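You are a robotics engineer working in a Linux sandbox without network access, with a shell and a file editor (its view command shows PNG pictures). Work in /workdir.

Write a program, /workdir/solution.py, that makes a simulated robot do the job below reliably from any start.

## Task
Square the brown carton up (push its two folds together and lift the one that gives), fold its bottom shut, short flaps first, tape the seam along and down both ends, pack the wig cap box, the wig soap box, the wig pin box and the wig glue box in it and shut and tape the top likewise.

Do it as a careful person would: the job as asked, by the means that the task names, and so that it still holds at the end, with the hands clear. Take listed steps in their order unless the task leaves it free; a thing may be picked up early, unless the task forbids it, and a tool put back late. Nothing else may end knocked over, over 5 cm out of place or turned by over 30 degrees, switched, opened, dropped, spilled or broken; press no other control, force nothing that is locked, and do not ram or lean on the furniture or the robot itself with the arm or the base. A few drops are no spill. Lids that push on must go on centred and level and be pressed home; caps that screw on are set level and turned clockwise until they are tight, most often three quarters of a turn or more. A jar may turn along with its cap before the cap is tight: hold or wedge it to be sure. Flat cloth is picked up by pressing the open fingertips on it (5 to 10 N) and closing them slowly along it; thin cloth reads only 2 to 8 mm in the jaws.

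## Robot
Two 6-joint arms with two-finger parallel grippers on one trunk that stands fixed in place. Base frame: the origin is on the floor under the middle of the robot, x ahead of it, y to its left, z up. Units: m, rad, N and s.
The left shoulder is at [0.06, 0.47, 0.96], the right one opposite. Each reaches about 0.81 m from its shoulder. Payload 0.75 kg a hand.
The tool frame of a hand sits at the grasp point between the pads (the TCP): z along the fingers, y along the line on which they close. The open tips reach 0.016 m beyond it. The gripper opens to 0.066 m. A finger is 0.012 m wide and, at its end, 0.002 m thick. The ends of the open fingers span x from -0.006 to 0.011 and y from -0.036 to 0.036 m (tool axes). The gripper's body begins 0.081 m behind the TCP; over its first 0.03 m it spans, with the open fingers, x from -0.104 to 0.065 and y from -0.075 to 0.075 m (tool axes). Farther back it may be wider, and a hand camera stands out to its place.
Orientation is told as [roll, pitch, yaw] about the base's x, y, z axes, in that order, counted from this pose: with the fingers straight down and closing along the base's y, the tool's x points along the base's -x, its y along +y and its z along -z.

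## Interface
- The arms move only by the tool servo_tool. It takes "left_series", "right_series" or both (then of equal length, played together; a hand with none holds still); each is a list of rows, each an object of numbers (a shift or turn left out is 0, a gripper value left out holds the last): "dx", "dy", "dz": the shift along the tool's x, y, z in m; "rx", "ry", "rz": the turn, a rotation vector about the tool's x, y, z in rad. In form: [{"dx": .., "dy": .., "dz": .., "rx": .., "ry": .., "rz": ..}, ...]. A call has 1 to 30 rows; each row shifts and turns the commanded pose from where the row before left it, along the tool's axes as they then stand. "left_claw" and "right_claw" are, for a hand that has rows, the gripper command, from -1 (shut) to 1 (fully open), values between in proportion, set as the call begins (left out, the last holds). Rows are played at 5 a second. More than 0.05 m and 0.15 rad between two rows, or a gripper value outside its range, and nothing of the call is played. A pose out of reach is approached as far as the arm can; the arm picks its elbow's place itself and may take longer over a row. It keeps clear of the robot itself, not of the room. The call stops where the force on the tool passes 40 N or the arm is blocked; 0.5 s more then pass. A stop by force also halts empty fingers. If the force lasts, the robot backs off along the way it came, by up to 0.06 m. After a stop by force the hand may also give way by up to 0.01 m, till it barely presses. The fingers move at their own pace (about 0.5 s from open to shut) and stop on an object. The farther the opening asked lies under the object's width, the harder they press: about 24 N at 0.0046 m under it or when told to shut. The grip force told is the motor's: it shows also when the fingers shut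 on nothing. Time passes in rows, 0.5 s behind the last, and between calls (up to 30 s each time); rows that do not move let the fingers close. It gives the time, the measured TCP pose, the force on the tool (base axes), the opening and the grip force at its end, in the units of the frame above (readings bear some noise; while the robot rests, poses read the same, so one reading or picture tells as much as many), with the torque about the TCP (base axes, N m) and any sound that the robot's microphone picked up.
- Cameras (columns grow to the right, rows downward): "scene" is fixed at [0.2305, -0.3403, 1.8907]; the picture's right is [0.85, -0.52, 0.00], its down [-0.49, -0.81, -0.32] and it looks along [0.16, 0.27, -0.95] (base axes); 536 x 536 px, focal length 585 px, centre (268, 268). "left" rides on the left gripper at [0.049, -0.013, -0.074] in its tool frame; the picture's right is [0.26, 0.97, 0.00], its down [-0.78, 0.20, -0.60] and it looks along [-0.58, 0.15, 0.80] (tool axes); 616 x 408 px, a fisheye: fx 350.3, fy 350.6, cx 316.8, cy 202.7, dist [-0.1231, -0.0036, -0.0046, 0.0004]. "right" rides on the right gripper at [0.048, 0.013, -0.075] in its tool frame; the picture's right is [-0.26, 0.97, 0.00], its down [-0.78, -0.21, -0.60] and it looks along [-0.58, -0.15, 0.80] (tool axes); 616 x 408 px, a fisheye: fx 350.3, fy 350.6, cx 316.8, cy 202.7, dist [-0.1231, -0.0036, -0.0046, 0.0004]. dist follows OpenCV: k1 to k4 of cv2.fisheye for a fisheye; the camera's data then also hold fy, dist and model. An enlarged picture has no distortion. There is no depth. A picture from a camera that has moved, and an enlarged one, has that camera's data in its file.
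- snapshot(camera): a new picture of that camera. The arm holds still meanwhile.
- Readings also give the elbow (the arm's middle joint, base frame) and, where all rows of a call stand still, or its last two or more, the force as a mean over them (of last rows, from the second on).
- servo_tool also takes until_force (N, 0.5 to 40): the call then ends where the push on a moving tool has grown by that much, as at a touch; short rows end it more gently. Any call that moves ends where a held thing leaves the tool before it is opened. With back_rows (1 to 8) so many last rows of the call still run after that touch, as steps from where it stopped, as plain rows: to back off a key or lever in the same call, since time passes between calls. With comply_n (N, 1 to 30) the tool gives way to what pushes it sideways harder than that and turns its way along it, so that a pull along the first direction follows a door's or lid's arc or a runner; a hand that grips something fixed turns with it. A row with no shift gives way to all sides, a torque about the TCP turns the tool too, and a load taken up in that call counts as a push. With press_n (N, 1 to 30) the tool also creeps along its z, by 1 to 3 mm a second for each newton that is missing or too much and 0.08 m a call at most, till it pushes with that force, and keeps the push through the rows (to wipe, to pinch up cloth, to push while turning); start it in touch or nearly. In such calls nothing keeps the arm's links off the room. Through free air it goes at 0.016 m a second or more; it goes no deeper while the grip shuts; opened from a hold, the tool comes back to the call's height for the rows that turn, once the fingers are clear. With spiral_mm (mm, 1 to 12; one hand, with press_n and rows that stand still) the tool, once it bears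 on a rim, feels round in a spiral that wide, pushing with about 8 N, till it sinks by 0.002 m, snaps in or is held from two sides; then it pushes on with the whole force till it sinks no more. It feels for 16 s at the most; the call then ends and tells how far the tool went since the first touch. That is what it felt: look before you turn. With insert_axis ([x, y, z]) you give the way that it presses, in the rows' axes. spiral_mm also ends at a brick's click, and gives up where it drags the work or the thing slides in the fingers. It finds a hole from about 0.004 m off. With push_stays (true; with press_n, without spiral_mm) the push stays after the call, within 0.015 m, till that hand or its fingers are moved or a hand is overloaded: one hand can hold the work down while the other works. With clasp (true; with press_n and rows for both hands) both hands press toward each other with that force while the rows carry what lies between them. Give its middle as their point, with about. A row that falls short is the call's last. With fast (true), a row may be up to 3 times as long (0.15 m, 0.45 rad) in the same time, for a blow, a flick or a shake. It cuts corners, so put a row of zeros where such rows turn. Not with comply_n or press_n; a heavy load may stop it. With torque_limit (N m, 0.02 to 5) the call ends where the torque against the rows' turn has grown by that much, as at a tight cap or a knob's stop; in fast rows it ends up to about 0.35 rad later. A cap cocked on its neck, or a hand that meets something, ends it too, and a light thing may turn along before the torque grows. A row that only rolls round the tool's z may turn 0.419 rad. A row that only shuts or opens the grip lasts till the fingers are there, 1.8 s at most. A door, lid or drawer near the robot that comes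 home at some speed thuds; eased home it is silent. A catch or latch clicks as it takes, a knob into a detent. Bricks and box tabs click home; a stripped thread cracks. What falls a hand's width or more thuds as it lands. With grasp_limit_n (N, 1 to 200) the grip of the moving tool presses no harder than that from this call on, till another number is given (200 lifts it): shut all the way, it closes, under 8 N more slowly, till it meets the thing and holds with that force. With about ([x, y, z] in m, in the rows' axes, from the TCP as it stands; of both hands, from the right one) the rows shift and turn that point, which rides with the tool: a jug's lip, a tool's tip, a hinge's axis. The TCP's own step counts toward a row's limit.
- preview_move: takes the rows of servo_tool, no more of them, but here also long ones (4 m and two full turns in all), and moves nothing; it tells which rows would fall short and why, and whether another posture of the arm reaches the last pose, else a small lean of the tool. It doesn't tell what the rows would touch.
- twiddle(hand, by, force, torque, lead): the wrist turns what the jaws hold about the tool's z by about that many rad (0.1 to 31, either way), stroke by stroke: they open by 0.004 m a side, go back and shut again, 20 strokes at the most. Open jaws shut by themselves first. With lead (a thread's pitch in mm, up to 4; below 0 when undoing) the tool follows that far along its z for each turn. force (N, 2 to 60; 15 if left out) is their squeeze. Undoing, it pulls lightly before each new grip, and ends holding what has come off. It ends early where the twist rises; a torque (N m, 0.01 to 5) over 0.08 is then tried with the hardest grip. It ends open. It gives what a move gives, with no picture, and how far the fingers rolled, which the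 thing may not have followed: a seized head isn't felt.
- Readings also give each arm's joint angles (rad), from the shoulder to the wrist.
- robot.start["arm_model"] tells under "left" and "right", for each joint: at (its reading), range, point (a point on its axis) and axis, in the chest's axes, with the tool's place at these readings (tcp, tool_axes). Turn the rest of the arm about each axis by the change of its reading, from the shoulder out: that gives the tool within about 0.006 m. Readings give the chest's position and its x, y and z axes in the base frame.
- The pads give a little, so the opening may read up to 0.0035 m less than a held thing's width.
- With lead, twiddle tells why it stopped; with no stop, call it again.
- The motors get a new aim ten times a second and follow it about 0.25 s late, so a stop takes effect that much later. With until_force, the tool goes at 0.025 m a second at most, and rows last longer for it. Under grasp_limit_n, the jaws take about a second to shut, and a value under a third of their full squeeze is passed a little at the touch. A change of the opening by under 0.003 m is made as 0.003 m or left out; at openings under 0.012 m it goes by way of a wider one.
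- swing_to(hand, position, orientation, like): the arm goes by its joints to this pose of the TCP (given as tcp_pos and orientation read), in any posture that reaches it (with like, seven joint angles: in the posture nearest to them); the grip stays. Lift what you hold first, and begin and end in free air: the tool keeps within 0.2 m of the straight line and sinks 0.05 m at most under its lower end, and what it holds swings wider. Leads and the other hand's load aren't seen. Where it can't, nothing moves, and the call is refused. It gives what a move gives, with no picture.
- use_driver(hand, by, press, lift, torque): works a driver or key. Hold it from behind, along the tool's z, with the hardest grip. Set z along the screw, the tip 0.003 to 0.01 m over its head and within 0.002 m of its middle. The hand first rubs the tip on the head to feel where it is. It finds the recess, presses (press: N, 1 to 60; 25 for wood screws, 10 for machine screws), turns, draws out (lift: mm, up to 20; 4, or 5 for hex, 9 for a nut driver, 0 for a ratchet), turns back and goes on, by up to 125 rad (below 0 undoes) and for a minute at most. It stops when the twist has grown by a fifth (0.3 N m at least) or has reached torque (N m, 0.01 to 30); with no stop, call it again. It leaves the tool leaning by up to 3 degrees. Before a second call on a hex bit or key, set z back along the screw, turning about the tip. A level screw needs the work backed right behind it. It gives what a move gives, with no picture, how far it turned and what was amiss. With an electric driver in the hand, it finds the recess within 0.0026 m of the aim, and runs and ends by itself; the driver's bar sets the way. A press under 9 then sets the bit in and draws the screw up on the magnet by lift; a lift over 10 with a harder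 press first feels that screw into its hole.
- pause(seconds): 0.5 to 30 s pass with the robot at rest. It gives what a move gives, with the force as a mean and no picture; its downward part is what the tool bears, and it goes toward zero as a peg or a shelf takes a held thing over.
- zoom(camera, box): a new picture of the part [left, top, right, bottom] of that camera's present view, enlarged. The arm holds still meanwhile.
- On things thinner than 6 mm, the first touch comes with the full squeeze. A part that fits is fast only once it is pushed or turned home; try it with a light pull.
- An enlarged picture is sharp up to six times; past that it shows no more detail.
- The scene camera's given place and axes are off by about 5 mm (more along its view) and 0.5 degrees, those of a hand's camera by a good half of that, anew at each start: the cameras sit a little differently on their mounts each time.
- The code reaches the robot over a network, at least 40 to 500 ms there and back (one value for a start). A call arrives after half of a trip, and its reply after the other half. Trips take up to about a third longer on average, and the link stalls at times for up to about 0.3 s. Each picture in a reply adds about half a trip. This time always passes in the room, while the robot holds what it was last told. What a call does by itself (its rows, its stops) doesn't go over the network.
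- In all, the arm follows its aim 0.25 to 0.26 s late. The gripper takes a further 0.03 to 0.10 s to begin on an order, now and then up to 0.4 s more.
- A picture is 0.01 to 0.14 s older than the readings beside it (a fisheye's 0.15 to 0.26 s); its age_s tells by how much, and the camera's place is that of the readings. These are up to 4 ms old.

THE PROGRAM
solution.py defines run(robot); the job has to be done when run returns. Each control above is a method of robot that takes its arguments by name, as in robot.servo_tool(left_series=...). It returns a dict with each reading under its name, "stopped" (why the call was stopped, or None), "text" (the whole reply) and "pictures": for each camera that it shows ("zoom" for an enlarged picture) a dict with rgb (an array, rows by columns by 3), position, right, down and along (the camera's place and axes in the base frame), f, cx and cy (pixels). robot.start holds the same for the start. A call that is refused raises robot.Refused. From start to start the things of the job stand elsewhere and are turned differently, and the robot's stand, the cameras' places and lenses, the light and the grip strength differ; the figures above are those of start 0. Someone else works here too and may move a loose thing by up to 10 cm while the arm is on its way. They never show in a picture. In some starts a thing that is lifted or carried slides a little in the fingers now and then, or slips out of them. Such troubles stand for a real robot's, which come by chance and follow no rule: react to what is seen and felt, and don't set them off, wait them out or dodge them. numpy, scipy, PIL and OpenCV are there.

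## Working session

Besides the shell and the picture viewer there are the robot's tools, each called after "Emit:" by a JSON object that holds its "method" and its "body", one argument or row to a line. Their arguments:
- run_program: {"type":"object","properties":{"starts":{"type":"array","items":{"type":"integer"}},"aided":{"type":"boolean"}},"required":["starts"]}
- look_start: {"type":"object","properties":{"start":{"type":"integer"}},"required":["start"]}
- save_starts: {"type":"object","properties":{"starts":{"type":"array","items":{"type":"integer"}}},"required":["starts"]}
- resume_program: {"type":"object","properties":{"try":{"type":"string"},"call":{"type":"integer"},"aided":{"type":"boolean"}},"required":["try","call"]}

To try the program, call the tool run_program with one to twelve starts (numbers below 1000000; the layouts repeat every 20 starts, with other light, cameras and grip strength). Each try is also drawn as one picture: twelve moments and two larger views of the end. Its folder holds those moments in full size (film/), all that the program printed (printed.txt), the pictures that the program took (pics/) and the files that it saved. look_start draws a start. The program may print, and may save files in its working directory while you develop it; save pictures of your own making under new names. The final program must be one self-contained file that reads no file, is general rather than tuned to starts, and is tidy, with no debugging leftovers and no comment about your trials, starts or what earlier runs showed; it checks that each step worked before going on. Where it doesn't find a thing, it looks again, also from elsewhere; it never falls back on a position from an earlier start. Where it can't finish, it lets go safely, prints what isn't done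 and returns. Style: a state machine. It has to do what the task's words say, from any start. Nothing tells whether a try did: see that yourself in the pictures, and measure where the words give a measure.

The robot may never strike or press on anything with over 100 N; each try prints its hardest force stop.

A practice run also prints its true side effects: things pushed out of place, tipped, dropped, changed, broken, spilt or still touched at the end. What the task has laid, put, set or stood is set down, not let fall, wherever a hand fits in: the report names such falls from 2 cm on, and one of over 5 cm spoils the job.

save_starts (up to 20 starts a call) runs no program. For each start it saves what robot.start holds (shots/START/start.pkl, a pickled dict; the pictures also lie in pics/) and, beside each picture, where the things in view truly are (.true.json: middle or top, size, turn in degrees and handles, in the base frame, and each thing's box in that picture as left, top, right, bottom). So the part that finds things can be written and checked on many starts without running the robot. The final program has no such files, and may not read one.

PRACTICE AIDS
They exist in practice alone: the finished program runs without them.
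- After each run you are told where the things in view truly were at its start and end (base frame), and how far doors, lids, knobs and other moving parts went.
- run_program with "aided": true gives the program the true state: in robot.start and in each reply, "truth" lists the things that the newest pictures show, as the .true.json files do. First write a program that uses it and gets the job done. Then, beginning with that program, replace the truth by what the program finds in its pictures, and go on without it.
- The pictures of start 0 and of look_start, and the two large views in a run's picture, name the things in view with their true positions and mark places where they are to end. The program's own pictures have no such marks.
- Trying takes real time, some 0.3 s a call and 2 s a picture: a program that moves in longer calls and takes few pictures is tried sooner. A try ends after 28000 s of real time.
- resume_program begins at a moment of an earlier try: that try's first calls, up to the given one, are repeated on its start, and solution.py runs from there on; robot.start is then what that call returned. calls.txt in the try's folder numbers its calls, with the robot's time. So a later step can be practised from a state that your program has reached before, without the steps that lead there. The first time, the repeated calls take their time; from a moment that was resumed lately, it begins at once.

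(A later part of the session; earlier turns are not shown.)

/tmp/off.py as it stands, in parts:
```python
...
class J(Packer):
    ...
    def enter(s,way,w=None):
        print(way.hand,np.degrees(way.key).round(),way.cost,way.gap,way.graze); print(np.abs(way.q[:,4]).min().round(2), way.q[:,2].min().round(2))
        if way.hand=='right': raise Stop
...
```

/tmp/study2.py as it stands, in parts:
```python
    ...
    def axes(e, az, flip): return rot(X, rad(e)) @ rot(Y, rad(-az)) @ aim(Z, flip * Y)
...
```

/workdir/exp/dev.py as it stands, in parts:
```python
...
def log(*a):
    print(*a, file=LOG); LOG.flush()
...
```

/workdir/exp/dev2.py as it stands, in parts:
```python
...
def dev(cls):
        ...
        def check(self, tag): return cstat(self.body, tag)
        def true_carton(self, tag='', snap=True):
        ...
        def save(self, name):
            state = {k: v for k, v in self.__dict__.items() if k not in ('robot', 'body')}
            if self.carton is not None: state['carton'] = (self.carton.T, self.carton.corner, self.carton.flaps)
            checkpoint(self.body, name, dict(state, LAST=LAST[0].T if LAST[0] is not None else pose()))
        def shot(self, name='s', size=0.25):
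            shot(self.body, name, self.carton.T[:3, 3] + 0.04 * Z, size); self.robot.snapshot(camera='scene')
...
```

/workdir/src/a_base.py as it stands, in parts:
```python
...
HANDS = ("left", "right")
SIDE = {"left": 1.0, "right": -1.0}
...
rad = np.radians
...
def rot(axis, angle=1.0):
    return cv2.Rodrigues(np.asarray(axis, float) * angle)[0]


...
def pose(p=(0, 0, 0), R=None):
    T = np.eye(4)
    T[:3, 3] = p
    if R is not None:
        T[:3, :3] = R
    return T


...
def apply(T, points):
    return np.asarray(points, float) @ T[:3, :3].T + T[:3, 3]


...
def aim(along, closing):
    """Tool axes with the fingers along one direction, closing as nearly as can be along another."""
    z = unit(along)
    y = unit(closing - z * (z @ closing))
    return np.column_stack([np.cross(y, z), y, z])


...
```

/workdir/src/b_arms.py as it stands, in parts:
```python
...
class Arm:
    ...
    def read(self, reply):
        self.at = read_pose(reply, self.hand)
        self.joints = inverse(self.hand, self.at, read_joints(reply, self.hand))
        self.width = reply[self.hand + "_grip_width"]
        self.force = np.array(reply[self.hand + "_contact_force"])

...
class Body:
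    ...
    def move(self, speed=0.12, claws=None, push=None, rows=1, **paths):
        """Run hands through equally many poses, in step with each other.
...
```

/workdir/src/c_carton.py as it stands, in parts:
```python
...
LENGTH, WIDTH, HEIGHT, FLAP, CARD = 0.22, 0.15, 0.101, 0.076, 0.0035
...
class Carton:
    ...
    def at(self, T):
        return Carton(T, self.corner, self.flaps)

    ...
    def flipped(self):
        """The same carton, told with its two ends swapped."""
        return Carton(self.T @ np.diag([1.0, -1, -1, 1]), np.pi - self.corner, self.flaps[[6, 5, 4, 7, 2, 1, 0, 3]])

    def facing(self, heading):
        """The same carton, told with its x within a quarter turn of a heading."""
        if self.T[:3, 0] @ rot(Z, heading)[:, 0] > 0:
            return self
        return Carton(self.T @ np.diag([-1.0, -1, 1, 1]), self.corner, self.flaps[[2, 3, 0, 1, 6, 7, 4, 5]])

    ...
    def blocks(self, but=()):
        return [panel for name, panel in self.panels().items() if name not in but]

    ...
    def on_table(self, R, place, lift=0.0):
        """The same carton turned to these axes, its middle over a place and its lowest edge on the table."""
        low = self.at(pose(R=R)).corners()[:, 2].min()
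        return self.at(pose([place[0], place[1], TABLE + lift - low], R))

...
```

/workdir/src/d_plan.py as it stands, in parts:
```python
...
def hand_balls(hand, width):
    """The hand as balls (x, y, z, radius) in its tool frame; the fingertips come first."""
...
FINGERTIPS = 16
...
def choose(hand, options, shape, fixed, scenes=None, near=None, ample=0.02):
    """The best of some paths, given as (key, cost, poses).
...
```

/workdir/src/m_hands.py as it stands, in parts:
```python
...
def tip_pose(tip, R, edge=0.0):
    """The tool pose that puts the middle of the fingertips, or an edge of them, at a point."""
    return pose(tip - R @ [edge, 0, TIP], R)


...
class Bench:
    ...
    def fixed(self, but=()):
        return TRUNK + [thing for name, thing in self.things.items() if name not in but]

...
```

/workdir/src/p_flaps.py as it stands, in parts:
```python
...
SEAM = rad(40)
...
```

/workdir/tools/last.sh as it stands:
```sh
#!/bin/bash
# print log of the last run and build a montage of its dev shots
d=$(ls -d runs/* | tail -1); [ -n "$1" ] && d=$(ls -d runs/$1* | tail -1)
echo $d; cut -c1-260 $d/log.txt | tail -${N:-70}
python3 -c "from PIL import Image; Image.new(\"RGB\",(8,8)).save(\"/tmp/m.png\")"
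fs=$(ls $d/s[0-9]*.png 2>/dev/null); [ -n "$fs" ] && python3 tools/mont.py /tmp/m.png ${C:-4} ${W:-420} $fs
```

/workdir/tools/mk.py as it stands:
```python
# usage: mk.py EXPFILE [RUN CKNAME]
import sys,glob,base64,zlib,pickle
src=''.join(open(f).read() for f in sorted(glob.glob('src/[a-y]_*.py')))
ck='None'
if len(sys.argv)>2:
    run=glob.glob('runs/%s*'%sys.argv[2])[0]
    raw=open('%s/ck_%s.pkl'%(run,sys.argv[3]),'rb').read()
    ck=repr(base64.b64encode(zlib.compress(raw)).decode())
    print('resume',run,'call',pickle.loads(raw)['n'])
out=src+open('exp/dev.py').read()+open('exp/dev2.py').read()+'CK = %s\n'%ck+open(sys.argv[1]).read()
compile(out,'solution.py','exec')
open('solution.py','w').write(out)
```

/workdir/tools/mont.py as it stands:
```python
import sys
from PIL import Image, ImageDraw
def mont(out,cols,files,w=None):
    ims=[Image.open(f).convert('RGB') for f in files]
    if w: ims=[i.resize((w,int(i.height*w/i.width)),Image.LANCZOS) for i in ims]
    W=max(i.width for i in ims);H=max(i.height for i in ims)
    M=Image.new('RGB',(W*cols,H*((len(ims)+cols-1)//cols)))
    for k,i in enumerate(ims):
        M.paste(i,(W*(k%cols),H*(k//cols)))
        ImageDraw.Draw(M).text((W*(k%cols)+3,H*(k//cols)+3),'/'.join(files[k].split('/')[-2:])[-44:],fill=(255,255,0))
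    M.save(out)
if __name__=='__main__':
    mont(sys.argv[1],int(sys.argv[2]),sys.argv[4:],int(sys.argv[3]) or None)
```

```bash
cd /workdir && N=90 C=2 W=600 tools/last.sh | cut -c1-130
```

```text
runs/074_start9
[145 t248] start L 304,406,869 m -2,-1,0 F -2,-1,-10 w45 R 371,24,1004 m 2,-1,7 F 6,5,-2 w0
     carton 370,121,866 ex az42 el0 ez 0,0,-100 corner 87.5 bottom 90,93,90,94 top 1,0,1,0 (err 1 n8)
    left 0 cost 0.6 gap 38 graze inf [-0.54  0.1   2.65  0.91 -0.68 -0.38] [-0.58  0.14  2.57  0.91 -0.64 -0.41]
    travel left 1.9 2
    right 0 cost 0.6 gap 85 graze inf [0.71 0.78 1.34 1.23 0.74 1.4 ] [0.76 0.78 1.34 1.24 0.7  1.42]
    travel right 2.0 2
== width 0.0 35 (-20, -40)
[151 t260] clasp 4 L 311,197,858 m -1,3,-3 F -16,16,4 w0 R 431,43,861 m 8,-3,-1 F -8,-19,5 w0
     carton 371,127,866 ex az37 el-0 ez 0,0,-100 corner 87.5 bottom 90,93,90,94 top 1,0,1,0 (err 1 n10)
[152 t261] lift L 310,196,874 m -1,2,-4 F -5,9,-12 w0 R 431,41,875 m 7,-5,-2 F 8,-4,-10 w0
     carton 371,126,879 ex az37 el1 ez 4,-1,-100 corner 87.5 bottom 90,93,90,94 top 1,0,1,0 (err 1 n10)
[153 t264] wait L 311,196,875 m -1,2,-2 F -6,10,-12 w0 R 431,41,877 m 8,-5,-1 F 8,-7,-8 w0
     carton 370,125,880 ex az38 el7 ez 12,6,-99 corner 87.5 bottom 90,93,90,94 top 1,0,1,0 (err 1 n10)
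[155 t266] clasp 8 L 312,196,859 m 0,2,-2 F -6,10,9 w0 R 431,41,860 m 8,-5,-1 F 7,-13,7 w0
     carton 372,126,867 ex az37 el-0 ez 0,0,-100 corner 87.5 bottom 90,93,90,94 top 1,0,1,0 (err 1 n10)
[156 t267] lift L 310,196,874 m -2,2,-3 F -11,14,-12 w0 R 428,41,871 m 5,-5,-6 F 6,-12,-11 w0
     carton 370,125,879 ex az37 el0 ez -1,2,-100 corner 87.5 bottom 90,93,90,94 top 1,0,0,0 (err 1 n10)
[157 t270] wait L 311,197,874 m -1,3,-3 F -8,14,-10 w0 R 430,41,874 m 6,-5,-3 F 9,-10,-10 w0
     carton 371,126,881 ex az37 el1 ez 0,1,-100 corner 87.5 bottom 90,93,90,94 top 1,0,0,0 (err 1 n10)
[159 t272] clasp 14 L 312,196,861 m 0,2,0 F -7,12,8 w0 R 431,40,860 m 8,-6,-2 F 14,-15,6 w0
     carton 373,125,868 ex az37 el-0 ez -1,1,-100 corner 87.5 bottom 90,93,90,94 top 1,0,0,0 (err 1 n10)
[160 t274] lift L 312,196,878 m 0,2,0 F -11,16,-11 w0 R 429,40,869 m 5,-6,-9 F 10,-17,-12 w0
     carton 372,124,881 ex az36 el0 ez -4,5,-100 corner 87.5 bottom 90,93,90,94 top 1,0,0,0 (err 1 n10)
[161 t276] wait L 312,196,878 m 1,2,1 F -10,16,-9 w0 R 430,40,871 m 7,-6,-7 F 14,-17,-10 w0
     carton 373,124,883 ex az36 el0 ez -3,5,-100 corner 87.5 bottom 90,93,90,94 top 1,0,0,0 (err 1 n10)
[164 t279] start L 295,213,862 m 0,0,0 F 7,-7,-10 w0 R 439,26,857 m -1,-2,-4 F -2,-3,2 w0
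     carton 365,129,866 ex az36 el-0 ez 0,0,-100 corner 87.5 bottom 90,92,90,94 top 1,0,0,0 (err 1 n10)
== width 0.0 30 (0, -25)
[166 t282] clasp 4 L 309,210,857 m -1,4,-4 F -11,15,8 w0 R 415,47,859 m 2,-2,-1 F -12,-21,5 w0
     carton 361,136,866 ex az29 el-0 ez 0,0,-100 corner 87.5 bottom 90,92,90,94 top 1,0,0,0 (err 1 n10)
[167 t284] lift L 308,209,874 m -2,3,-2 F -6,9,-15 w0 R 416,47,875 m 2,-3,-1 F 1,-8,-9 w0
     carton 361,135,866 ex az29 el-0 ez 0,0,-100 corner 87.5 bottom 90,92,90,94 top 1,0,0,0 (err 1 n10)
[168 t286] wait L 308,208,875 m -2,2,-2 F -5,9,-12 w0 R 417,46,877 m 4,-3,1 F 5,-6,-8 w0
     carton 361,134,866 ex az30 el-0 ez 0,0,-100 corner 87.5 bottom 90,92,90,94 top 1,0,0,0 (err 1 n10)
[170 t289] clasp 8 L 310,208,860 m 0,2,-1 F -2,8,8 w0 R 419,46,860 m 5,-3,1 F 9,-8,6 w0
     carton 361,133,866 ex az31 el0 ez 0,0,-100 corner 87.5 bottom 90,92,90,94 top 1,0,0,0 (err 1 n10)
[171 t290] lift L 308,208,875 m -2,2,-1 F -7,11,-14 w0 R 417,46,876 m 3,-3,0 F 5,-10,-8 w0
     carton 360,134,866 ex az30 el-0 ez 0,0,-100 corner 87.5 bottom 90,92,90,94 top 1,0,0,0 (err 1 n10)
[172 t293] wait L 308,208,876 m -2,1,-1 F -6,13,-9 w0 R 417,46,878 m 4,-3,2 F 8,-9,-8 w0
     carton 360,133,867 ex az30 el-0 ez 0,0,-100 corner 87.5 bottom 90,92,90,94 top 1,0,0,0 (err 1 n10)
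[174 t295] clasp 14 L 310,208,859 m 0,2,-1 F -9,15,1 w0 R 419,47,860 m 5,-3,0 F 17,-12,5 w0
     carton 361,133,866 ex az30 el0 ez 0,0,-100 corner 87.5 bottom 90,92,90,94 top 1,0,0,0 (err 1 n10)
[175 t296] lift L 309,208,874 m -1,2,-2 F -14,18,-16 w0 R 416,46,874 m 2,-3,-2 F 13,-15,-9 w0
     carton 361,134,868 ex az29 el-0 ez -1,1,-100 corner 87.5 bottom 90,92,90,94 top 1,0,0,0 (err 1 n10)
[176 t299] wait L 309,208,875 m 0,1,-1 F -12,18,-13 w0 R 417,46,875 m 4,-4,-1 F 17,-12,-8 w0
     carton 362,134,868 ex az30 el-0 ez -1,1,-100 corner 87.5 bottom 90,92,90,94 top 1,0,0,0 (err 1 n10)
[179 t302] start L 294,225,861 m -1,-1,1 F 7,-8,-10 w0 R 427,27,853 m -1,-2,-7 F 16,16,-9 w0
     carton 359,138,866 ex az28 el-0 ez 0,0,-100 corner 87.5 bottom 90,92,90,94 top 1,0,0,0 (err 1 n10)
== width 0.04 35 (0, -40)
[181 t305] clasp 4 L 312,224,858 m -3,2,-3 F -14,16,5 w40 R 398,49,861 m 5,-5,0 F -6,-22,7 w0
     carton 357,144,866 ex az31 el-0 ez 0,0,-100 corner 87.5 bottom 90,92,90,94 top 1,0,0,0 (err 1 n10)
[182 t307] lift L 311,222,875 m -3,1,-2 F -7,9,-13 w40 R 399,49,873 m 6,-5,-4 F 4,-9,-10 w0
     carton 358,144,877 ex az32 el-6 ez -8,-6,-100 corner 87.5 bottom 90,92,90,94 top 1,0,0,0 (err 1 n10)
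[183 t309] wait L 311,222,876 m -3,1,-2 F -7,10,-12 w40 R 400,49,876 m 7,-4,-2 F 5,-7,-11 w0
     carton 359,144,879 ex az32 el-6 ez -9,-7,-99 corner 87.5 bottom 90,92,90,94 top 1,0,0,0 (err 1 n10)
[185 t312] clasp 8 L 313,222,860 m -2,1,-2 F -2,9,0 w40 R 400,48,860 m 7,-6,-1 F 6,-11,6 w0
     carton 358,143,866 ex az32 el-0 ez 0,0,-100 corner 87.5 bottom 90,92,90,94 top 1,0,0,0 (err 1 n10)
[186 t313] lift L 311,222,874 m -4,1,-4 F -9,14,-15 w40 R 399,48,873 m 5,-5,-4 F 8,-12,-10 w0
     carton 359,144,879 ex az32 el-7 ez -10,-6,-99 corner 87.5 bottom 90,92,90,94 top 1,0,0,0 (err 1 n10)
[187 t316] wait L 311,222,874 m -3,1,-3 F -7,13,-13 w40 R 400,48,875 m 6,-5,-2 F 8,-12,-9 w0
     carton 360,144,880 ex az32 el-7 ez -11,-7,-99 corner 87.4 bottom 90,92,90,94 top 1,0,0,0 (err 1 n10)
[189 t318] clasp 14 L 313,221,862 m -2,-1,0 F -6,13,8 w40 R 402,47,860 m 8,-6,-2 F 16,-14,5 w0
     carton 360,142,867 ex az32 el0 ez 0,1,-100 corner 87.4 bottom 90,92,90,94 top 1,0,0,0 (err 1 n10)
[190 t319] lift L 312,220,876 m -3,-1,-1 F -12,18,-13 w40 R 399,47,872 m 5,-6,-5 F 8,-17,-10 w0
     carton 360,143,880 ex az32 el-7 ez -12,-4,-99 corner 87.4 bottom 90,92,90,94 top 1,0,0,0 (err 1 n10)
[191 t322] wait L 312,220,877 m -2,-1,-1 F -11,18,-12 w40 R 400,47,874 m 7,-6,-4 F 12,-17,-9 w0
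     carton 361,143,881 ex az32 el-7 ez -12,-4,-99 corner 87.4 bottom 90,92,90,94 top 1,0,0,0 (err 1 n10)
```

```bash
cd /workdir
cat > exp/u2.py <<'E'
def run(robot):
    j = dev(Packer)(robot); b = j.body; r = j.robot
    k = j.true_carton('start'); home = k.T
    for lk, rk in (((30, 0), (30, -25)), ((50, -20), (50, -40)), ((45, 0), (45, -25)), ((25, -40), (35, -50)), ((20, 0), (45, -40)), ((50, -20), (25, -25)), ((35, -20), (35, -40))):
        across = k.T[:3, 1]
        def contact(hand, point, out, slant, aside, spin):
            fingers = -SIDE[hand] * rot(Z, aside) @ across * np.cos(slant) - Z * np.sin(slant)
            R = aim(fingers, np.cross(Z, fingers)) @ rot(Z, spin)
            return tip_pose(point + SIDE[hand] * (WIDTH / 2 + CARD + out) * across, R, 0.005 * np.sign(-SIDE[hand] * across @ R[:, 0]))
        key = dict(left=rad([*lk, 0]), right=rad([*rk, 180]))
        p = apply(k.T, [0, 0, -0.01])
        P = lambda dz, out=0: {h: contact(h, p + dz * Z, out, *key[h]) for h in HANDS}
        if b['right'].goal[2, 3] > 0.95:
            for h in HANDS:
                j.enter(choose(h, [(0, 0, [P(0, 0.025)[h], P(0)[h]])], hand_balls(h, 0), j.fixed(), None, b[h].joints), 0.0)
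        log('==', lk, rk)
        try:
            b.move(0.1, **P(0, 0.025))
            b.move(0.04, push={h: -SIDE[h] * 5 * across for h in HANDS}, **P(0)); j.check('clasp')
            b.move(0.04, **P(0.022)); j.check('lift')
            b.move(0.04, **P(0))
            b.move(0.06, push={h: 0 * Z for h in HANDS}, **P(0, 0.025))
        except Trouble as e: log(e)
E
python3 tools/mk.py exp/u2.py 064 back
```

```text
resume runs/064_start9 call 144
```

Emit:
{"method": "resume_program", "body": {
  "try": "064_start9",
  "call": 144,
  "aided": true
}}

```text
start 9: the program ran to its end; ended at 300 s after 35 calls; force stops 0; side effects: none; picture: runs/075_start9/film.png
truly, at the start (base frame, m): brown carton middle [0.4, 0.165, 0.742], turned -90.0 degrees; wig cap box middle [0.278, -0.202, 0.761], turned -97.0 degrees; brown carton inside top [0.355, 0.165, 0.818], turned -90.0 degrees; wig soap box middle [0.364, -0.209, 0.76], turned -95.0 degrees; wig pin box middle [0.446, -0.216, 0.758], turned -94.0 degrees; wig glue box middle [0.517, -0.222, 0.759], turned -92.0 degrees; brown carton left bottom flap middle [0.315, 0.2, 0.748], turned to 0.0 degrees (shut 90.0, open 0.0); brown carton front bottom flap middle [0.311, 0.165, 0.742], turned to 0.0 degrees (shut 90.0, open 0.0); brown carton left wall middle [0.4, 0.2, 0.748], turned to 2.0 degrees (shut 90.0, open 0.0); brown carton back bottom flap middle [0.311, 0.015, 0.751], turned to 0.0 degrees (shut 90.0, open 0.0); order tray middle [0.398, -0.212, 0.745], turned -95.0 degrees; brown carton back wall middle [0.4, 0.015, 0.751], turned to 178.0 degrees (shut 90.0, open 0.0); brown carton left top flap middle [0.485, 0.2, 0.748], turned to 0.0 degrees (shut 90.0, open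 0.0); brown carton front top flap middle [0.489, 0.165, 0.742], turned to 0.0 degrees (shut 90.0, open 0.0); brown carton back top flap middle [0.489, 0.015, 0.751], turned to 0.0 degrees (shut 90.0, open 0.0); red tape gun middle [0.401, 0.418, 0.773], turned -4.0 degrees
truly, at the end (base frame, m): brown carton middle [0.326, 0.192, 0.866], turned -144.0 degrees; wig cap box middle [0.278, -0.202, 0.761], turned -97.0 degrees; brown carton inside top [0.371, 0.13, 0.911], turned -144.0 degrees; wig soap box middle [0.364, -0.209, 0.76], turned -95.0 degrees; wig pin box middle [0.446, -0.216, 0.758], turned -94.0 degrees; wig glue box middle [0.517, -0.222, 0.759], turned -92.0 degrees; brown carton back wall middle [0.412, 0.065, 0.866], turned to 92.5 degrees (shut 90.0, open 0.0); brown carton back top flap middle [0.411, 0.065, 0.778], turned to 0.4 degrees (shut 90.0, open 0.0); brown carton front bottom flap middle [0.349, 0.162, 0.917], turned to 90.3 degrees (shut 90.0, open 0.0); brown carton front top flap middle [0.326, 0.192, 0.778], turned to -0.3 degrees (shut 90.0, open 0.0); brown carton back bottom flap middle [0.389, 0.095, 0.917], turned to 90.3 degrees (shut 90.0, open 0.0); brown carton left bottom flap middle [0.427, 0.173, 0.912], turned to 92.5 degrees (shut 90.0, open 0.0); brown carton right bottom flap middle [0.31, 0.084, 0.91], turned to 94.3 degrees (shut 90.0, open 0.0); brown carton right wall middle [0.279, 0.062, 0.866], turned to 87.5 degrees (shut 90.0, open 0.0); brown carton left wall middle [0.459, 0.194, 0.866], turned to 87.5 degrees (shut 90.0, open 0.0); brown carton left top flap middle [0.459, 0.194, 0.782], turned to 0.0 degrees (shut 90.0, open 0.0)
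truly, parts that move: brown carton left bottom flap turns from 90 (shut) to 0 (open) degrees: 0 at the start, 0 to 92.6 on the way, 92.5 at the end; brown carton front bottom flap turns from 90 (shut) to 0 (open) degrees: 0 at the start, 0 to 90.3 on the way, 90.3 at the end; brown carton left wall turns from 90 (shut) to 0 (open) degrees: 2 at the start, 2 to 87.5 on the way, 87.5 at the end; brown carton back bottom flap turns from 90 (shut) to 0 (open) degrees: 0 at the start, 0 to 90.4 on the way, 90.3 at the end; brown carton back wall turns from 90 (shut) to 0 (open) degrees: 178 at the start, 92.5 to 178 on the way, 92.5 at the end; brown carton left top flap turns from 90 (shut) to 0 (open) degrees: 0 at the start, 0 to 0 on the way, 0 at the end; brown carton front top flap turns from 90 (shut) to 0 (open) degrees: 0 at the start, -0.6 to 1.4 on the way, -0.3 at the end; brown carton back top flap turns from 90 (shut) to 0 (open) degrees: 0 at the start, 0 to 0.9 on the way, 0.4 at the end
```

```bash
cd /workdir && N=90 C=2 W=600 tools/last.sh | cut -c1-100
```

```text
runs/075_start9
[145 t248] start L 304,406,869 m -2,-1,0 F -2,-1,-10 w45 R 371,24,1004 m 2,-1,7 F 6,5,-2 w0
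     carton 370,121,866 ex az42 el0 ez 0,0,-100 corner 87.5 bottom 90,93,90,94 top 1,0,1,0 (err 1 n8
    left 0 cost 0.8 gap 19 graze inf [-0.85  0.13  2.76 -0.01 -0.79  0.  ] [-0.85  0.17  2.67 -0.01 
    travel left 1.6 2
    right 0 cost 1.2 gap 75 graze inf [0.65 0.93 1.09 1.2  1.06 1.32] [0.7  0.93 1.1  1.21 1.02 1.33
    travel right 2.0 2
== (30, 0) (30, -25)
[151 t259] clasp L 306,194,858 m -1,3,-2 F -16,16,6 w0 R 430,44,855 m 2,-2,-5 F 20,4,-3 w0
     carton 369,128,868 ex az36 el-0 ez -1,1,-100 corner 87.5 bottom 90,93,90,94 top 1,0,1,0 (err 1 
[152 t260] lift L 308,195,878 m 1,4,-4 F -9,9,-15 w0 R 431,44,880 m 3,-3,-2 F 5,-7,-8 w0
     carton 369,128,866 ex az35 el-0 ez 0,0,-100 corner 87.5 bottom 90,93,90,94 top 1,0,1,0 (err 1 n
== (50, -20) (50, -40)
the left arm can't go through [0.3  0.21 0.87] [-0.64 -0.01  2.52  1.6  -0.34 -1.16]
== (45, 0) (45, -25)
[156 t266] clasp L 307,193,862 m -1,3,-2 F -15,15,3 w0 R 429,47,866 m 2,-1,2 F 2,-7,-5 w0
     carton 367,127,866 ex az37 el-0 ez 0,0,-100 corner 87.5 bottom 90,93,90,94 top 1,0,1,0 (err 1 n
[157 t267] lift L 308,194,882 m 0,4,-3 F -7,9,-14 w0 R 428,46,884 m 1,-2,-2 F 2,-8,-9 w0
     carton 367,127,866 ex az37 el-0 ez 0,0,-100 corner 87.5 bottom 90,93,90,94 top 1,0,1,0 (err 1 n
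== (25, -40) (35, -50)
[161 t274] clasp L 316,200,855 m -2,4,-3 F -18,19,7 w0 R 430,40,863 m 10,-6,2 F -3,-21,1 w0
     carton 376,127,867 ex az36 el-0 ez 0,0,-100 corner 87.5 bottom 90,92,90,94 top 0,0,1,0 (err 1 n
[162 t275] lift L 315,198,875 m -2,2,-5 F 2,10,-12 w0 R 429,38,881 m 9,-8,-3 F 4,-12,-9 w0
     carton 376,125,885 ex az35 el-0 ez -2,1,-100 corner 87.5 bottom 90,92,90,94 top -1,0,1,0 (err 1
== (20, 0) (45, -40)
[166 t282] clasp L 306,196,854 m -1,4,-3 F -14,14,8 w0 R 424,46,863 m 1,-2,-1 F -10,-23,4 w0
     carton 370,131,866 ex az36 el-0 ez 0,0,-100 corner 87.5 bottom 90,92,90,94 top 0,0,0,0 (err 1 n
[167 t283] lift L 308,194,875 m 1,3,-3 F -1,-1,-17 w0 R 427,44,882 m 3,-3,-4 F 2,-10,-11 w0
     carton 372,129,884 ex az36 el0 ez 1,-1,-100 corner 87.5 bottom 90,92,90,94 top 0,0,0,0 (err 1 n
== (50, -20) (25, -25)
[171 t289] clasp L 310,196,862 m -2,4,-3 F -16,18,3 w0 R 431,43,853 m 3,-3,-5 F 22,6,-6 w0
     carton 370,128,867 ex az36 el-0 ez -1,1,-100 corner 87.5 bottom 90,92,90,94 top 0,0,0,0 (err 1 
[172 t291] lift L 309,194,884 m -3,2,-3 F -8,8,-9 w0 R 431,42,878 m 3,-4,-2 F 21,5,-8 w0
     carton 370,127,867 ex az37 el-0 ez 0,0,-100 corner 87.5 bottom 90,92,90,94 top 0,0,0,0 (err 1 n
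== (35, -20) (35, -40)
[176 t296] clasp L 309,198,858 m -3,4,-3 F -15,18,6 w0 R 428,42,861 m 4,-4,0 F 3,-11,-6 w0
     carton 370,127,866 ex az37 el-0 ez 0,0,-100 corner 87.5 bottom 90,92,90,94 top 0,0,0,0 (err 1 n
[177 t298] lift L 309,197,879 m -3,3,-4 F -8,12,-13 w0 R 428,42,879 m 5,-5,-4 F 5,-7,-10 w0
     carton 370,126,883 ex az37 el0 ez 1,-1,-100 corner 87.5 bottom 90,92,90,94 top 0,0,0,0 (err 1 n
```

```bash
cd /workdir
python3 - <<'E'
s=open('exp/u2.py').read()
a=s.index("    for lk, rk in"); b=s.index("        across =")
s=s[:a]+"    for lk, rk, wl, wr, spin in (((30, 0), (30, -20), 0.008, 0.008, 0), ((30, 0), (30, -20), 0.03, 0.03, 0), ((30, 0), (30, -20), 0.05, 0.0, 0), ((15, 0), (20, -20), 0.0, 0.0, 0), ((15, 0), (20, -20), 0.02, 0.02, 0),  ((30, 0), (30, -20), 0.0, 0.0, 60), ((30, 0), (30, -20), 0.02, 0.02, 60)):\n"+s[b:]
s=s.replace("rad([*lk, 0]), right=rad([*rk, 180])","rad([*lk, spin]), right=rad([*rk, 180 - spin])")
s=s.replace("log('==', lk, rk)","log('==', lk, rk, wl, wr, spin)")
s=s.replace("b.move(0.1, **P(0, 0.025))","b.move(0.1, dict(left=wl, right=wr), rows=3, **P(0, 0.025))")
s=s.replace("k = j.true_carton('start'); home = k.T","k = j.true_carton('start'); k = k.at(pose(k.T[:3, 3], rot(Z, rad(38))))")
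open('exp/u2.py','w').write(s)
E
python3 tools/mk.py exp/u2.py 064 back
```

```text
resume runs/064_start9 call 144
```

Emit:
{"method": "resume_program", "body": {
  "try": "064_start9",
  "call": 144,
  "aided": true
}}

```text
start 9: the program ran to its end; ended at 307 s after 40 calls; force stops 0; side effects: none; picture: runs/076_start9/film.png
truly, at the start (base frame, m): brown carton middle [0.4, 0.165, 0.742], turned -90.0 degrees; wig cap box middle [0.278, -0.202, 0.761], turned -97.0 degrees; brown carton inside top [0.355, 0.165, 0.818], turned -90.0 degrees; wig soap box middle [0.364, -0.209, 0.76], turned -95.0 degrees; wig pin box middle [0.446, -0.216, 0.758], turned -94.0 degrees; wig glue box middle [0.517, -0.222, 0.759], turned -92.0 degrees; brown carton left bottom flap middle [0.315, 0.2, 0.748], turned to 0.0 degrees (shut 90.0, open 0.0); brown carton front bottom flap middle [0.311, 0.165, 0.742], turned to 0.0 degrees (shut 90.0, open 0.0); brown carton left wall middle [0.4, 0.2, 0.748], turned to 2.0 degrees (shut 90.0, open 0.0); brown carton back bottom flap middle [0.311, 0.015, 0.751], turned to 0.0 degrees (shut 90.0, open 0.0); order tray middle [0.398, -0.212, 0.745], turned -95.0 degrees; brown carton back wall middle [0.4, 0.015, 0.751], turned to 178.0 degrees (shut 90.0, open 0.0); brown carton left top flap middle [0.485, 0.2, 0.748], turned to 0.0 degrees (shut 90.0, open 0.0); brown carton front top flap middle [0.489, 0.165, 0.742], turned to 0.0 degrees (shut 90.0, open 0.0); brown carton back top flap middle [0.489, 0.015, 0.751], turned to 0.0 degrees (shut 90.0, open 0.0); red tape gun middle [0.401, 0.418, 0.773], turned -4.0 degrees
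truly, at the end (base frame, m): brown carton middle [0.313, 0.185, 0.866], turned -150.0 degrees; wig cap box middle [0.278, -0.202, 0.761], turned -97.0 degrees; brown carton inside top [0.351, 0.118, 0.911], turned -150.0 degrees; wig soap box middle [0.364, -0.209, 0.76], turned -95.0 degrees; wig pin box middle [0.446, -0.216, 0.758], turned -94.0 degrees; wig glue box middle [0.517, -0.222, 0.759], turned -92.0 degrees; brown carton back wall middle [0.384, 0.048, 0.866], turned to 92.5 degrees (shut 90.0, open 0.0); brown carton back top flap middle [0.384, 0.049, 0.778], turned to 0.5 degrees (shut 90.0, open 0.0); brown carton front bottom flap middle [0.332, 0.152, 0.917], turned to 90.3 degrees (shut 90.0, open 0.0); brown carton front top flap middle [0.313, 0.185, 0.778], turned to -0.4 degrees (shut 90.0, open 0.0); brown carton back bottom flap middle [0.365, 0.081, 0.917], turned to 90.3 degrees (shut 90.0, open 0.0); brown carton left bottom flap middle [0.411, 0.155, 0.912], turned to 92.4 degrees (shut 90.0, open 0.0); brown carton left wall middle [0.445, 0.172, 0.866], turned to 87.5 degrees (shut 90.0, open 0.0); brown carton right bottom flap middle [0.285, 0.078, 0.91], turned to 94.3 degrees (shut 90.0, open 0.0); brown carton left top flap middle [0.445, 0.172, 0.782], turned to 0.0 degrees (shut 90.0, open 0.0); brown carton right wall middle [0.251, 0.061, 0.866], turned to 87.5 degrees (shut 90.0, open 0.0)
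truly, parts that move: brown carton left bottom flap turns from 90 (shut) to 0 (open) degrees: 0 at the start, 0 to 92.6 on the way, 92.4 at the end; brown carton front bottom flap turns from 90 (shut) to 0 (open) degrees: 0 at the start, 0 to 90.3 on the way, 90.3 at the end; brown carton left wall turns from 90 (shut) to 0 (open) degrees: 2 at the start, 2 to 87.5 on the way, 87.5 at the end; brown carton back bottom flap turns from 90 (shut) to 0 (open) degrees: 0 at the start, 0 to 90.4 on the way, 90.3 at the end; brown carton back wall turns from 90 (shut) to 0 (open) degrees: 178 at the start, 92.5 to 178 on the way, 92.5 at the end; brown carton left top flap turns from 90 (shut) to 0 (open) degrees: 0 at the start, 0 to 0 on the way, 0 at the end; brown carton front top flap turns from 90 (shut) to 0 (open) degrees: 0 at the start, -0.8 to 1.4 on the way, -0.4 at the end; brown carton back top flap turns from 90 (shut) to 0 (open) degrees: 0 at the start, 0 to 1.6 on the way, 0.5 at the end
```

```bash
cd /workdir && N=90 C=2 W=600 tools/last.sh | cut -c1-100
```

```text
runs/076_start9
[145 t248] start L 304,406,869 m -2,-1,0 F -2,-1,-10 w45 R 371,24,1004 m 2,-1,7 F 6,5,-2 w0
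     carton 370,121,866 ex az42 el0 ez 0,0,-100 corner 87.5 bottom 90,93,90,94 top 1,0,1,0 (err 1 n8
    left 0 cost 0.8 gap 26 graze inf [-0.74  0.13  2.75  0.21 -0.79 -0.06] [-0.76  0.17  2.66  0.19 
    travel left 1.5 2
    right 0 cost 1.1 gap 74 graze inf [0.65 0.92 1.11 1.2  1.07 1.29] [0.7  0.92 1.11 1.21 1.03 1.31
    travel right 2.0 2
== (30, 0) (30, -20) 0.008 0.008 0
[151 t260] clasp L 310,198,858 m -1,3,-2 F -14,17,5 w8 R 429,42,859 m 5,-1,-1 F 5,-7,4 w8
     carton 365,125,866 ex az32 el0 ez 0,0,-100 corner 87.5 bottom 90,93,90,94 top 1,0,1,0 (err 1 n1
[152 t261] lift L 310,198,878 m -2,2,-4 F -9,11,-15 w8 R 429,40,883 m 5,-3,1 F 12,-2,-8 w8
     carton 365,125,866 ex az33 el0 ez 0,0,-100 corner 87.5 bottom 90,93,90,94 top 1,0,1,0 (err 1 n1
== (30, 0) (30, -20) 0.03 0.03 0
[156 t266] clasp L 310,200,856 m -2,4,-4 F -13,20,6 w30 R 429,39,856 m 5,-4,-4 F -2,-15,3 w30
     carton 366,125,868 ex az32 el0 ez -1,2,-100 corner 87.5 bottom 90,93,90,94 top 1,0,1,0 (err 1 n
[157 t268] lift L 309,198,877 m -3,2,-5 F -6,12,-15 w30 R 430,37,878 m 6,-6,-3 F 5,-10,-9 w30
     carton 365,123,867 ex az33 el0 ez 0,0,-100 corner 87.5 bottom 90,93,90,94 top 1,0,1,0 (err 1 n1
== (30, 0) (30, -20) 0.05 0.0 0
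[161 t273] clasp L 308,197,856 m -4,2,-4 F -14,17,5 w50 R 427,40,856 m 4,-3,-4 F -11,-22,5 w0
     carton 361,120,867 ex az42 el0 ez 0,1,-100 corner 87.5 bottom 90,93,90,94 top 1,0,1,0 (err 1 n1
[162 t275] lift L 308,195,877 m -4,-1,-5 F -10,8,-15 w50 R 428,40,882 m 5,-3,1 F 10,-2,-9 w0
     carton 362,120,866 ex az41 el0 ez 0,0,-100 corner 87.5 bottom 90,92,90,94 top 1,0,1,0 (err 1 n1
== (15, 0) (20, -20) 0.0 0.0 0
[166 t280] clasp L 312,199,856 m 0,3,1 F -11,18,-7 w0 R 426,41,853 m 2,-2,-4 F 13,-1,0 w0
     carton 349,117,867 ex az30 el0 ez 0,0,-100 corner 87.5 bottom 90,92,90,94 top 1,0,1,0 (err 1 n1
[167 t282] lift L 311,196,874 m 0,0,-4 F -4,3,-17 w0 R 428,39,873 m 4,-4,-6 F 21,4,-11 w0
     carton 351,113,878 ex az31 el0 ez -4,7,-100 corner 87.5 bottom 90,92,90,94 top 1,0,0,0 (err 1 n
== (15, 0) (20, -20) 0.02 0.02 0
[171 t287] clasp L 311,200,856 m 0,4,0 F -11,18,-10 w20 R 428,38,852 m 4,-5,-5 F 9,-6,2 w20
     carton 350,116,866 ex az29 el0 ez 0,0,-100 corner 87.5 bottom 90,92,90,94 top -1,0,2,0 (err 1 n
[172 t289] lift L 311,198,875 m -1,2,-3 F -1,5,-17 w20 R 429,36,874 m 5,-6,-5 F 27,7,-12 w20
     carton 351,113,878 ex az31 el-0 ez -5,8,-100 corner 87.5 bottom 90,92,90,94 top -1,0,0,0 (err 1
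== (30, 0) (30, -20) 0.0 0.0 60
[176 t296] clasp L 316,201,860 m 0,4,-3 F -13,19,6 w0 R 429,44,863 m 2,-2,1 F -3,-13,-6 w0
     carton 349,117,866 ex az30 el0 ez 0,0,-100 corner 87.5 bottom 90,92,90,94 top 0,0,1,0 (err 1 n1
[177 t297] lift L 314,199,880 m -2,2,-4 F -8,12,-14 w0 R 430,43,883 m 3,-2,-1 F 4,-9,-8 w0
     carton 350,115,867 ex az30 el0 ez -1,1,-100 corner 87.5 bottom 90,92,90,94 top 0,0,1,0 (err 1 n
== (30, 0) (30, -20) 0.02 0.02 60
[181 t303] clasp L 316,202,859 m 0,5,-3 F -12,20,8 w20 R 433,40,856 m 5,-6,-6 F -14,-27,4 w19
     carton 352,116,869 ex az29 el0 ez -2,4,-100 corner 87.5 bottom 90,92,90,94 top 0,0,0,0 (err 1 n
[182 t304] lift L 315,201,880 m -1,4,-4 F -8,13,-15 w20 R 435,40,882 m 7,-6,-2 F 4,-9,-9 w19
     carton 351,115,866 ex az30 el0 ez 0,0,-100 corner 87.5 bottom 90,92,90,94 top 0,0,0,0 (err 1 n1
```

```bash
cd /workdir
cat > src/r_pack.py <<'E'


# ---------------------------------------------------------------- turning the carton over and packing it

CLASP, CLASP_SPAN = 8.0, 0.052


class Packer(Taper):

    def turn_over(self, place):
        """Clasp the long walls and turn the taped carton end over end, in two quarter turns.

        The left fingertips bear head-on, so that they grip and drive; the right one bears aslant, so that it slides.
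        """
        k = self.carton
        across, middle = k.T[:3, 1], np.array([0, 0, -0.016])
        turns, lifts = rad([0, 0, 15, 30, 45, 60, 75, 90, 90]), [0, 0.012, 0.018, 0.02, 0.02, 0.02, 0.02, 0.016, 0]

        def turned(angle, lift):
            share = abs(angle) / np.pi
            return k.on_table(k.T[:3, :3] @ rot(Y, angle), k.T[:2, 3] * (1 - share) + place[:2] * share, lift)

        def stages(sense):
            first, second = ([(turned(sense * (begun + turn), lift), sense * turn, out) for turn, lift, out in
                              zip(np.r_[0, turns, turns[-1]], [0] + lifts + [0], [0.025] + [0] * len(turns) + [0.025])] for begun in (0, np.pi / 2))
            return first + [(second[0][0], sense * turn, 0.025) for turn in rad([60, 30])] + second

        def contact(state, hand, R, out):
            edge = 0.005 * np.sign(-SIDE[hand] * across @ R[:, 0])
            return tip_pose(apply(state.T, middle + SIDE[hand] * (WIDTH / 2 + CARD + out) * Y), R, edge)

        def driver(turn, slant, begin):
            fingers = -across * np.cos(slant) - Z * np.sin(slant)
            return rot(across, turn - begin) @ aim(fingers, np.cross(Z, fingers))

        def prop(turn, slant, aside, spin):
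            fingers = rot(Z, aside) @ across * np.cos(slant) - Z * np.sin(slant)
            return aim(fingers, np.cross(Z, fingers)) @ rot(Z, spin)

        def plan(hand, axes, width, keys, stops):
            scene = [([], state.blocks()) for state, _, _ in stops]
            options = [(key, cost, [contact(state, hand, axes(turn, *rad(key)), out) for state, turn, out in stops]) for key, cost in keys]
            return choose(hand, options, hand_balls(hand, width), self.fixed(), lambda key: scene, self.body[hand].joints)

        stops = {sense: stages(sense) for sense in (1, -1)}
        drivers = {sense: plan("left", driver, CLASP_SPAN, [((8, sense * begin), 0) for begin in (60, 75, 90)], stops[sense]) for sense in stops}
        sense = min(drivers, key=lambda sense: drivers[sense].cost)
        props = [((slant, aside, spin), ((slant - 40) / 25) ** 2 + (aside / 20) ** 2) for slant in (35, 45, 55) for aside in (0, -12, -24) for spin in (0, 180)]
        ways = {"left": drivers[sense], "right": plan("right", prop, 0.0, props, stops[sense])}
        self.enter(ways["left"], CLASP_SPAN)
        self.enter(ways["right"], 0.0)
        count = len(turns) + 2
        for begin in (0, count + 2):
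            path = {hand: way.path[begin:begin + count] for hand, way in ways.items()}
            if begin:
                self.body.move(0.2, **{hand: way.path[count:begin + 1] for hand, way in ways.items()})
            self.check("near")
            self.body.move(0.04, push={hand: -SIDE[hand] * CLASP * across for hand in HANDS}, **{hand: path[hand][1] for hand in HANDS})
            self.check("clasped")
            self.body.move(0.1, **{hand: path[hand][2:5] for hand in HANDS})
            self.check("half")
            self.body.move(0.1, **{hand: path[hand][5:-2] for hand in HANDS})
            self.check("turned")
            self.body.move(0.04, **{hand: path[hand][-2] for hand in HANDS})
            self.check("down")
            self.body.move(0.08, push={hand: 0 * Z for hand in HANDS}, **{hand: path[hand][-1] for hand in HANDS})
            self.check("off")
        self.carton = stops[sense][-1][0].flipped().facing(SEAM)
E
cat > exp/u1.py <<'E'
def run(robot):
    j = dev(Packer)(robot); b = j.body; r = j.robot
    k = j.true_carton('start')
    j.turn_over(k.T[:3, 3] + [0.03, 0, 0])
    log(j.carton.T, np.degrees(j.carton.flaps))
    j.true_carton('end'); j.shot()
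    j.save('upright')
E
python3 tools/mk.py exp/u1.py 064 back
```

```text
resume runs/064_start9 call 144
```

Emit:
{"method": "resume_program", "body": {
  "try": "064_start9",
  "call": 144,
  "aided": true
}}

```text
start 9: the program crashed; ended at 248 s after 1 calls; force stops 0; side effects: none; picture: runs/077_start9/film.png
truly, at the start (base frame, m): brown carton middle [0.4, 0.165, 0.742], turned -90.0 degrees; wig cap box middle [0.278, -0.202, 0.761], turned -97.0 degrees; brown carton inside top [0.355, 0.165, 0.818], turned -90.0 degrees; wig soap box middle [0.364, -0.209, 0.76], turned -95.0 degrees; wig pin box middle [0.446, -0.216, 0.758], turned -94.0 degrees; wig glue box middle [0.517, -0.222, 0.759], turned -92.0 degrees; brown carton left bottom flap middle [0.315, 0.2, 0.748], turned to 0.0 degrees (shut 90.0, open 0.0); brown carton front bottom flap middle [0.311, 0.165, 0.742], turned to 0.0 degrees (shut 90.0, open 0.0); brown carton left wall middle [0.4, 0.2, 0.748], turned to 2.0 degrees (shut 90.0, open 0.0); brown carton back bottom flap middle [0.311, 0.015, 0.751], turned to 0.0 degrees (shut 90.0, open 0.0); order tray middle [0.398, -0.212, 0.745], turned -95.0 degrees; brown carton back wall middle [0.4, 0.015, 0.751], turned to 178.0 degrees (shut 90.0, open 0.0); brown carton left top flap middle [0.485, 0.2, 0.748], turned to 0.0 degrees (shut 90.0, open 0.0); brown carton front top flap middle [0.489, 0.165, 0.742], turned to 0.0 degrees (shut 90.0, open 0.0); brown carton back top flap middle [0.489, 0.015, 0.751], turned to 0.0 degrees (shut 90.0, open 0.0); red tape gun middle [0.401, 0.418, 0.773], turned -4.0 degrees
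truly, at the end (base frame, m): brown carton middle [0.321, 0.18, 0.866], turned -138.0 degrees; wig cap box middle [0.278, -0.202, 0.761], turned -97.0 degrees; brown carton inside top [0.373, 0.123, 0.911], turned -138.0 degrees; wig soap box middle [0.364, -0.209, 0.76], turned -95.0 degrees; wig pin box middle [0.446, -0.216, 0.758], turned -94.0 degrees; wig glue box middle [0.517, -0.222, 0.759], turned -92.0 degrees; brown carton back bottom flap middle [0.394, 0.09, 0.917], turned to 90.4 degrees (shut 90.0, open 0.0); brown carton right bottom flap middle [0.316, 0.07, 0.91], turned to 94.5 degrees (shut 90.0, open 0.0); brown carton back wall middle [0.419, 0.061, 0.866], turned to 92.5 degrees (shut 90.0, open 0.0); red tape gun middle [0.386, 0.425, 0.773], turned 0.0 degrees; brown carton front bottom flap middle [0.347, 0.152, 0.917], turned to 90.3 degrees (shut 90.0, open 0.0); brown carton right wall middle [0.287, 0.046, 0.866], turned to 87.5 degrees (shut 90.0, open 0.0); packing tray middle [0.405, 0.411, 0.745], turned -95.0 degrees; brown carton left bottom flap middle [0.424, 0.171, 0.911], turned to 92.6 degrees (shut 90.0, open 0.0); brown carton back top flap middle [0.419, 0.062, 0.778], turned to 0.9 degrees (shut 90.0, open 0.0); brown carton left wall middle [0.454, 0.195, 0.866], turned to 87.5 degrees (shut 90.0, open 0.0)
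truly, parts that move: brown carton left bottom flap turns from 90 (shut) to 0 (open) degrees: 0 at the start, 0 to 92.6 on the way, 92.6 at the end; brown carton front bottom flap turns from 90 (shut) to 0 (open) degrees: 0 at the start, 0 to 90.3 on the way, 90.3 at the end; brown carton left wall turns from 90 (shut) to 0 (open) degrees: 2 at the start, 2 to 87.5 on the way, 87.5 at the end; brown carton back bottom flap turns from 90 (shut) to 0 (open) degrees: 0 at the start, 0 to 90.4 on the way, 90.4 at the end; brown carton back wall turns from 90 (shut) to 0 (open) degrees: 178 at the start, 92.5 to 178 on the way, 92.5 at the end; brown carton left top flap turns from 90 (shut) to 0 (open) degrees: 0 at the start, 0 to 0 on the way, 0 at the end; brown carton front top flap turns from 90 (shut) to 0 (open) degrees: 0 at the start, 0 to 0 on the way, 0 at the end; brown carton back top flap turns from 90 (shut) to 0 (open) degrees: 0 at the start, 0 to 0.9 on the way, 0.9 at the end
Traceback (most recent call last):
  File "solution.py", line 1195, in run
    j.turn_over(k.T[:3, 3] + [0.03, 0, 0])
    ~~~~~~~~~~~^^^^^^^^^^^^^^^^^^^^^^^^^^^
  File "solution.py", line 1002, in turn_over
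    self.enter(ways["left"], CLASP_SPAN)
    ~~~~~~~~~~^^^^^^^^^^^^^^^^^^^^^^^^^^
  File "solution.py", line 620, in enter
    raise Trouble("the %s hand can't get at its work" % way.hand)
<run_path>.Trouble: the left hand can't get at its work
```

```bash
cd /workdir && N=90 C=2 W=600 tools/last.sh | cut -c1-140
```

```text
runs/077_start9
[145 t248] start L 304,406,869 m -2,-1,0 F -2,-1,-10 w45 R 371,24,1004 m 2,-1,7 F 6,5,-2 w0
     carton 370,121,866 ex az42 el0 ez 0,0,-100 corner 87.5 bottom 90,93,90,94 top 1,0,1,0 (err 1 n8)
    left (8, -60) cost 137.4 gap -18 graze 34 [-0.71  0.71  2.74  0.26 -1.8  -0.97] [-0.79  0.84  2.62 -0.02 -1.77  0.52]
```

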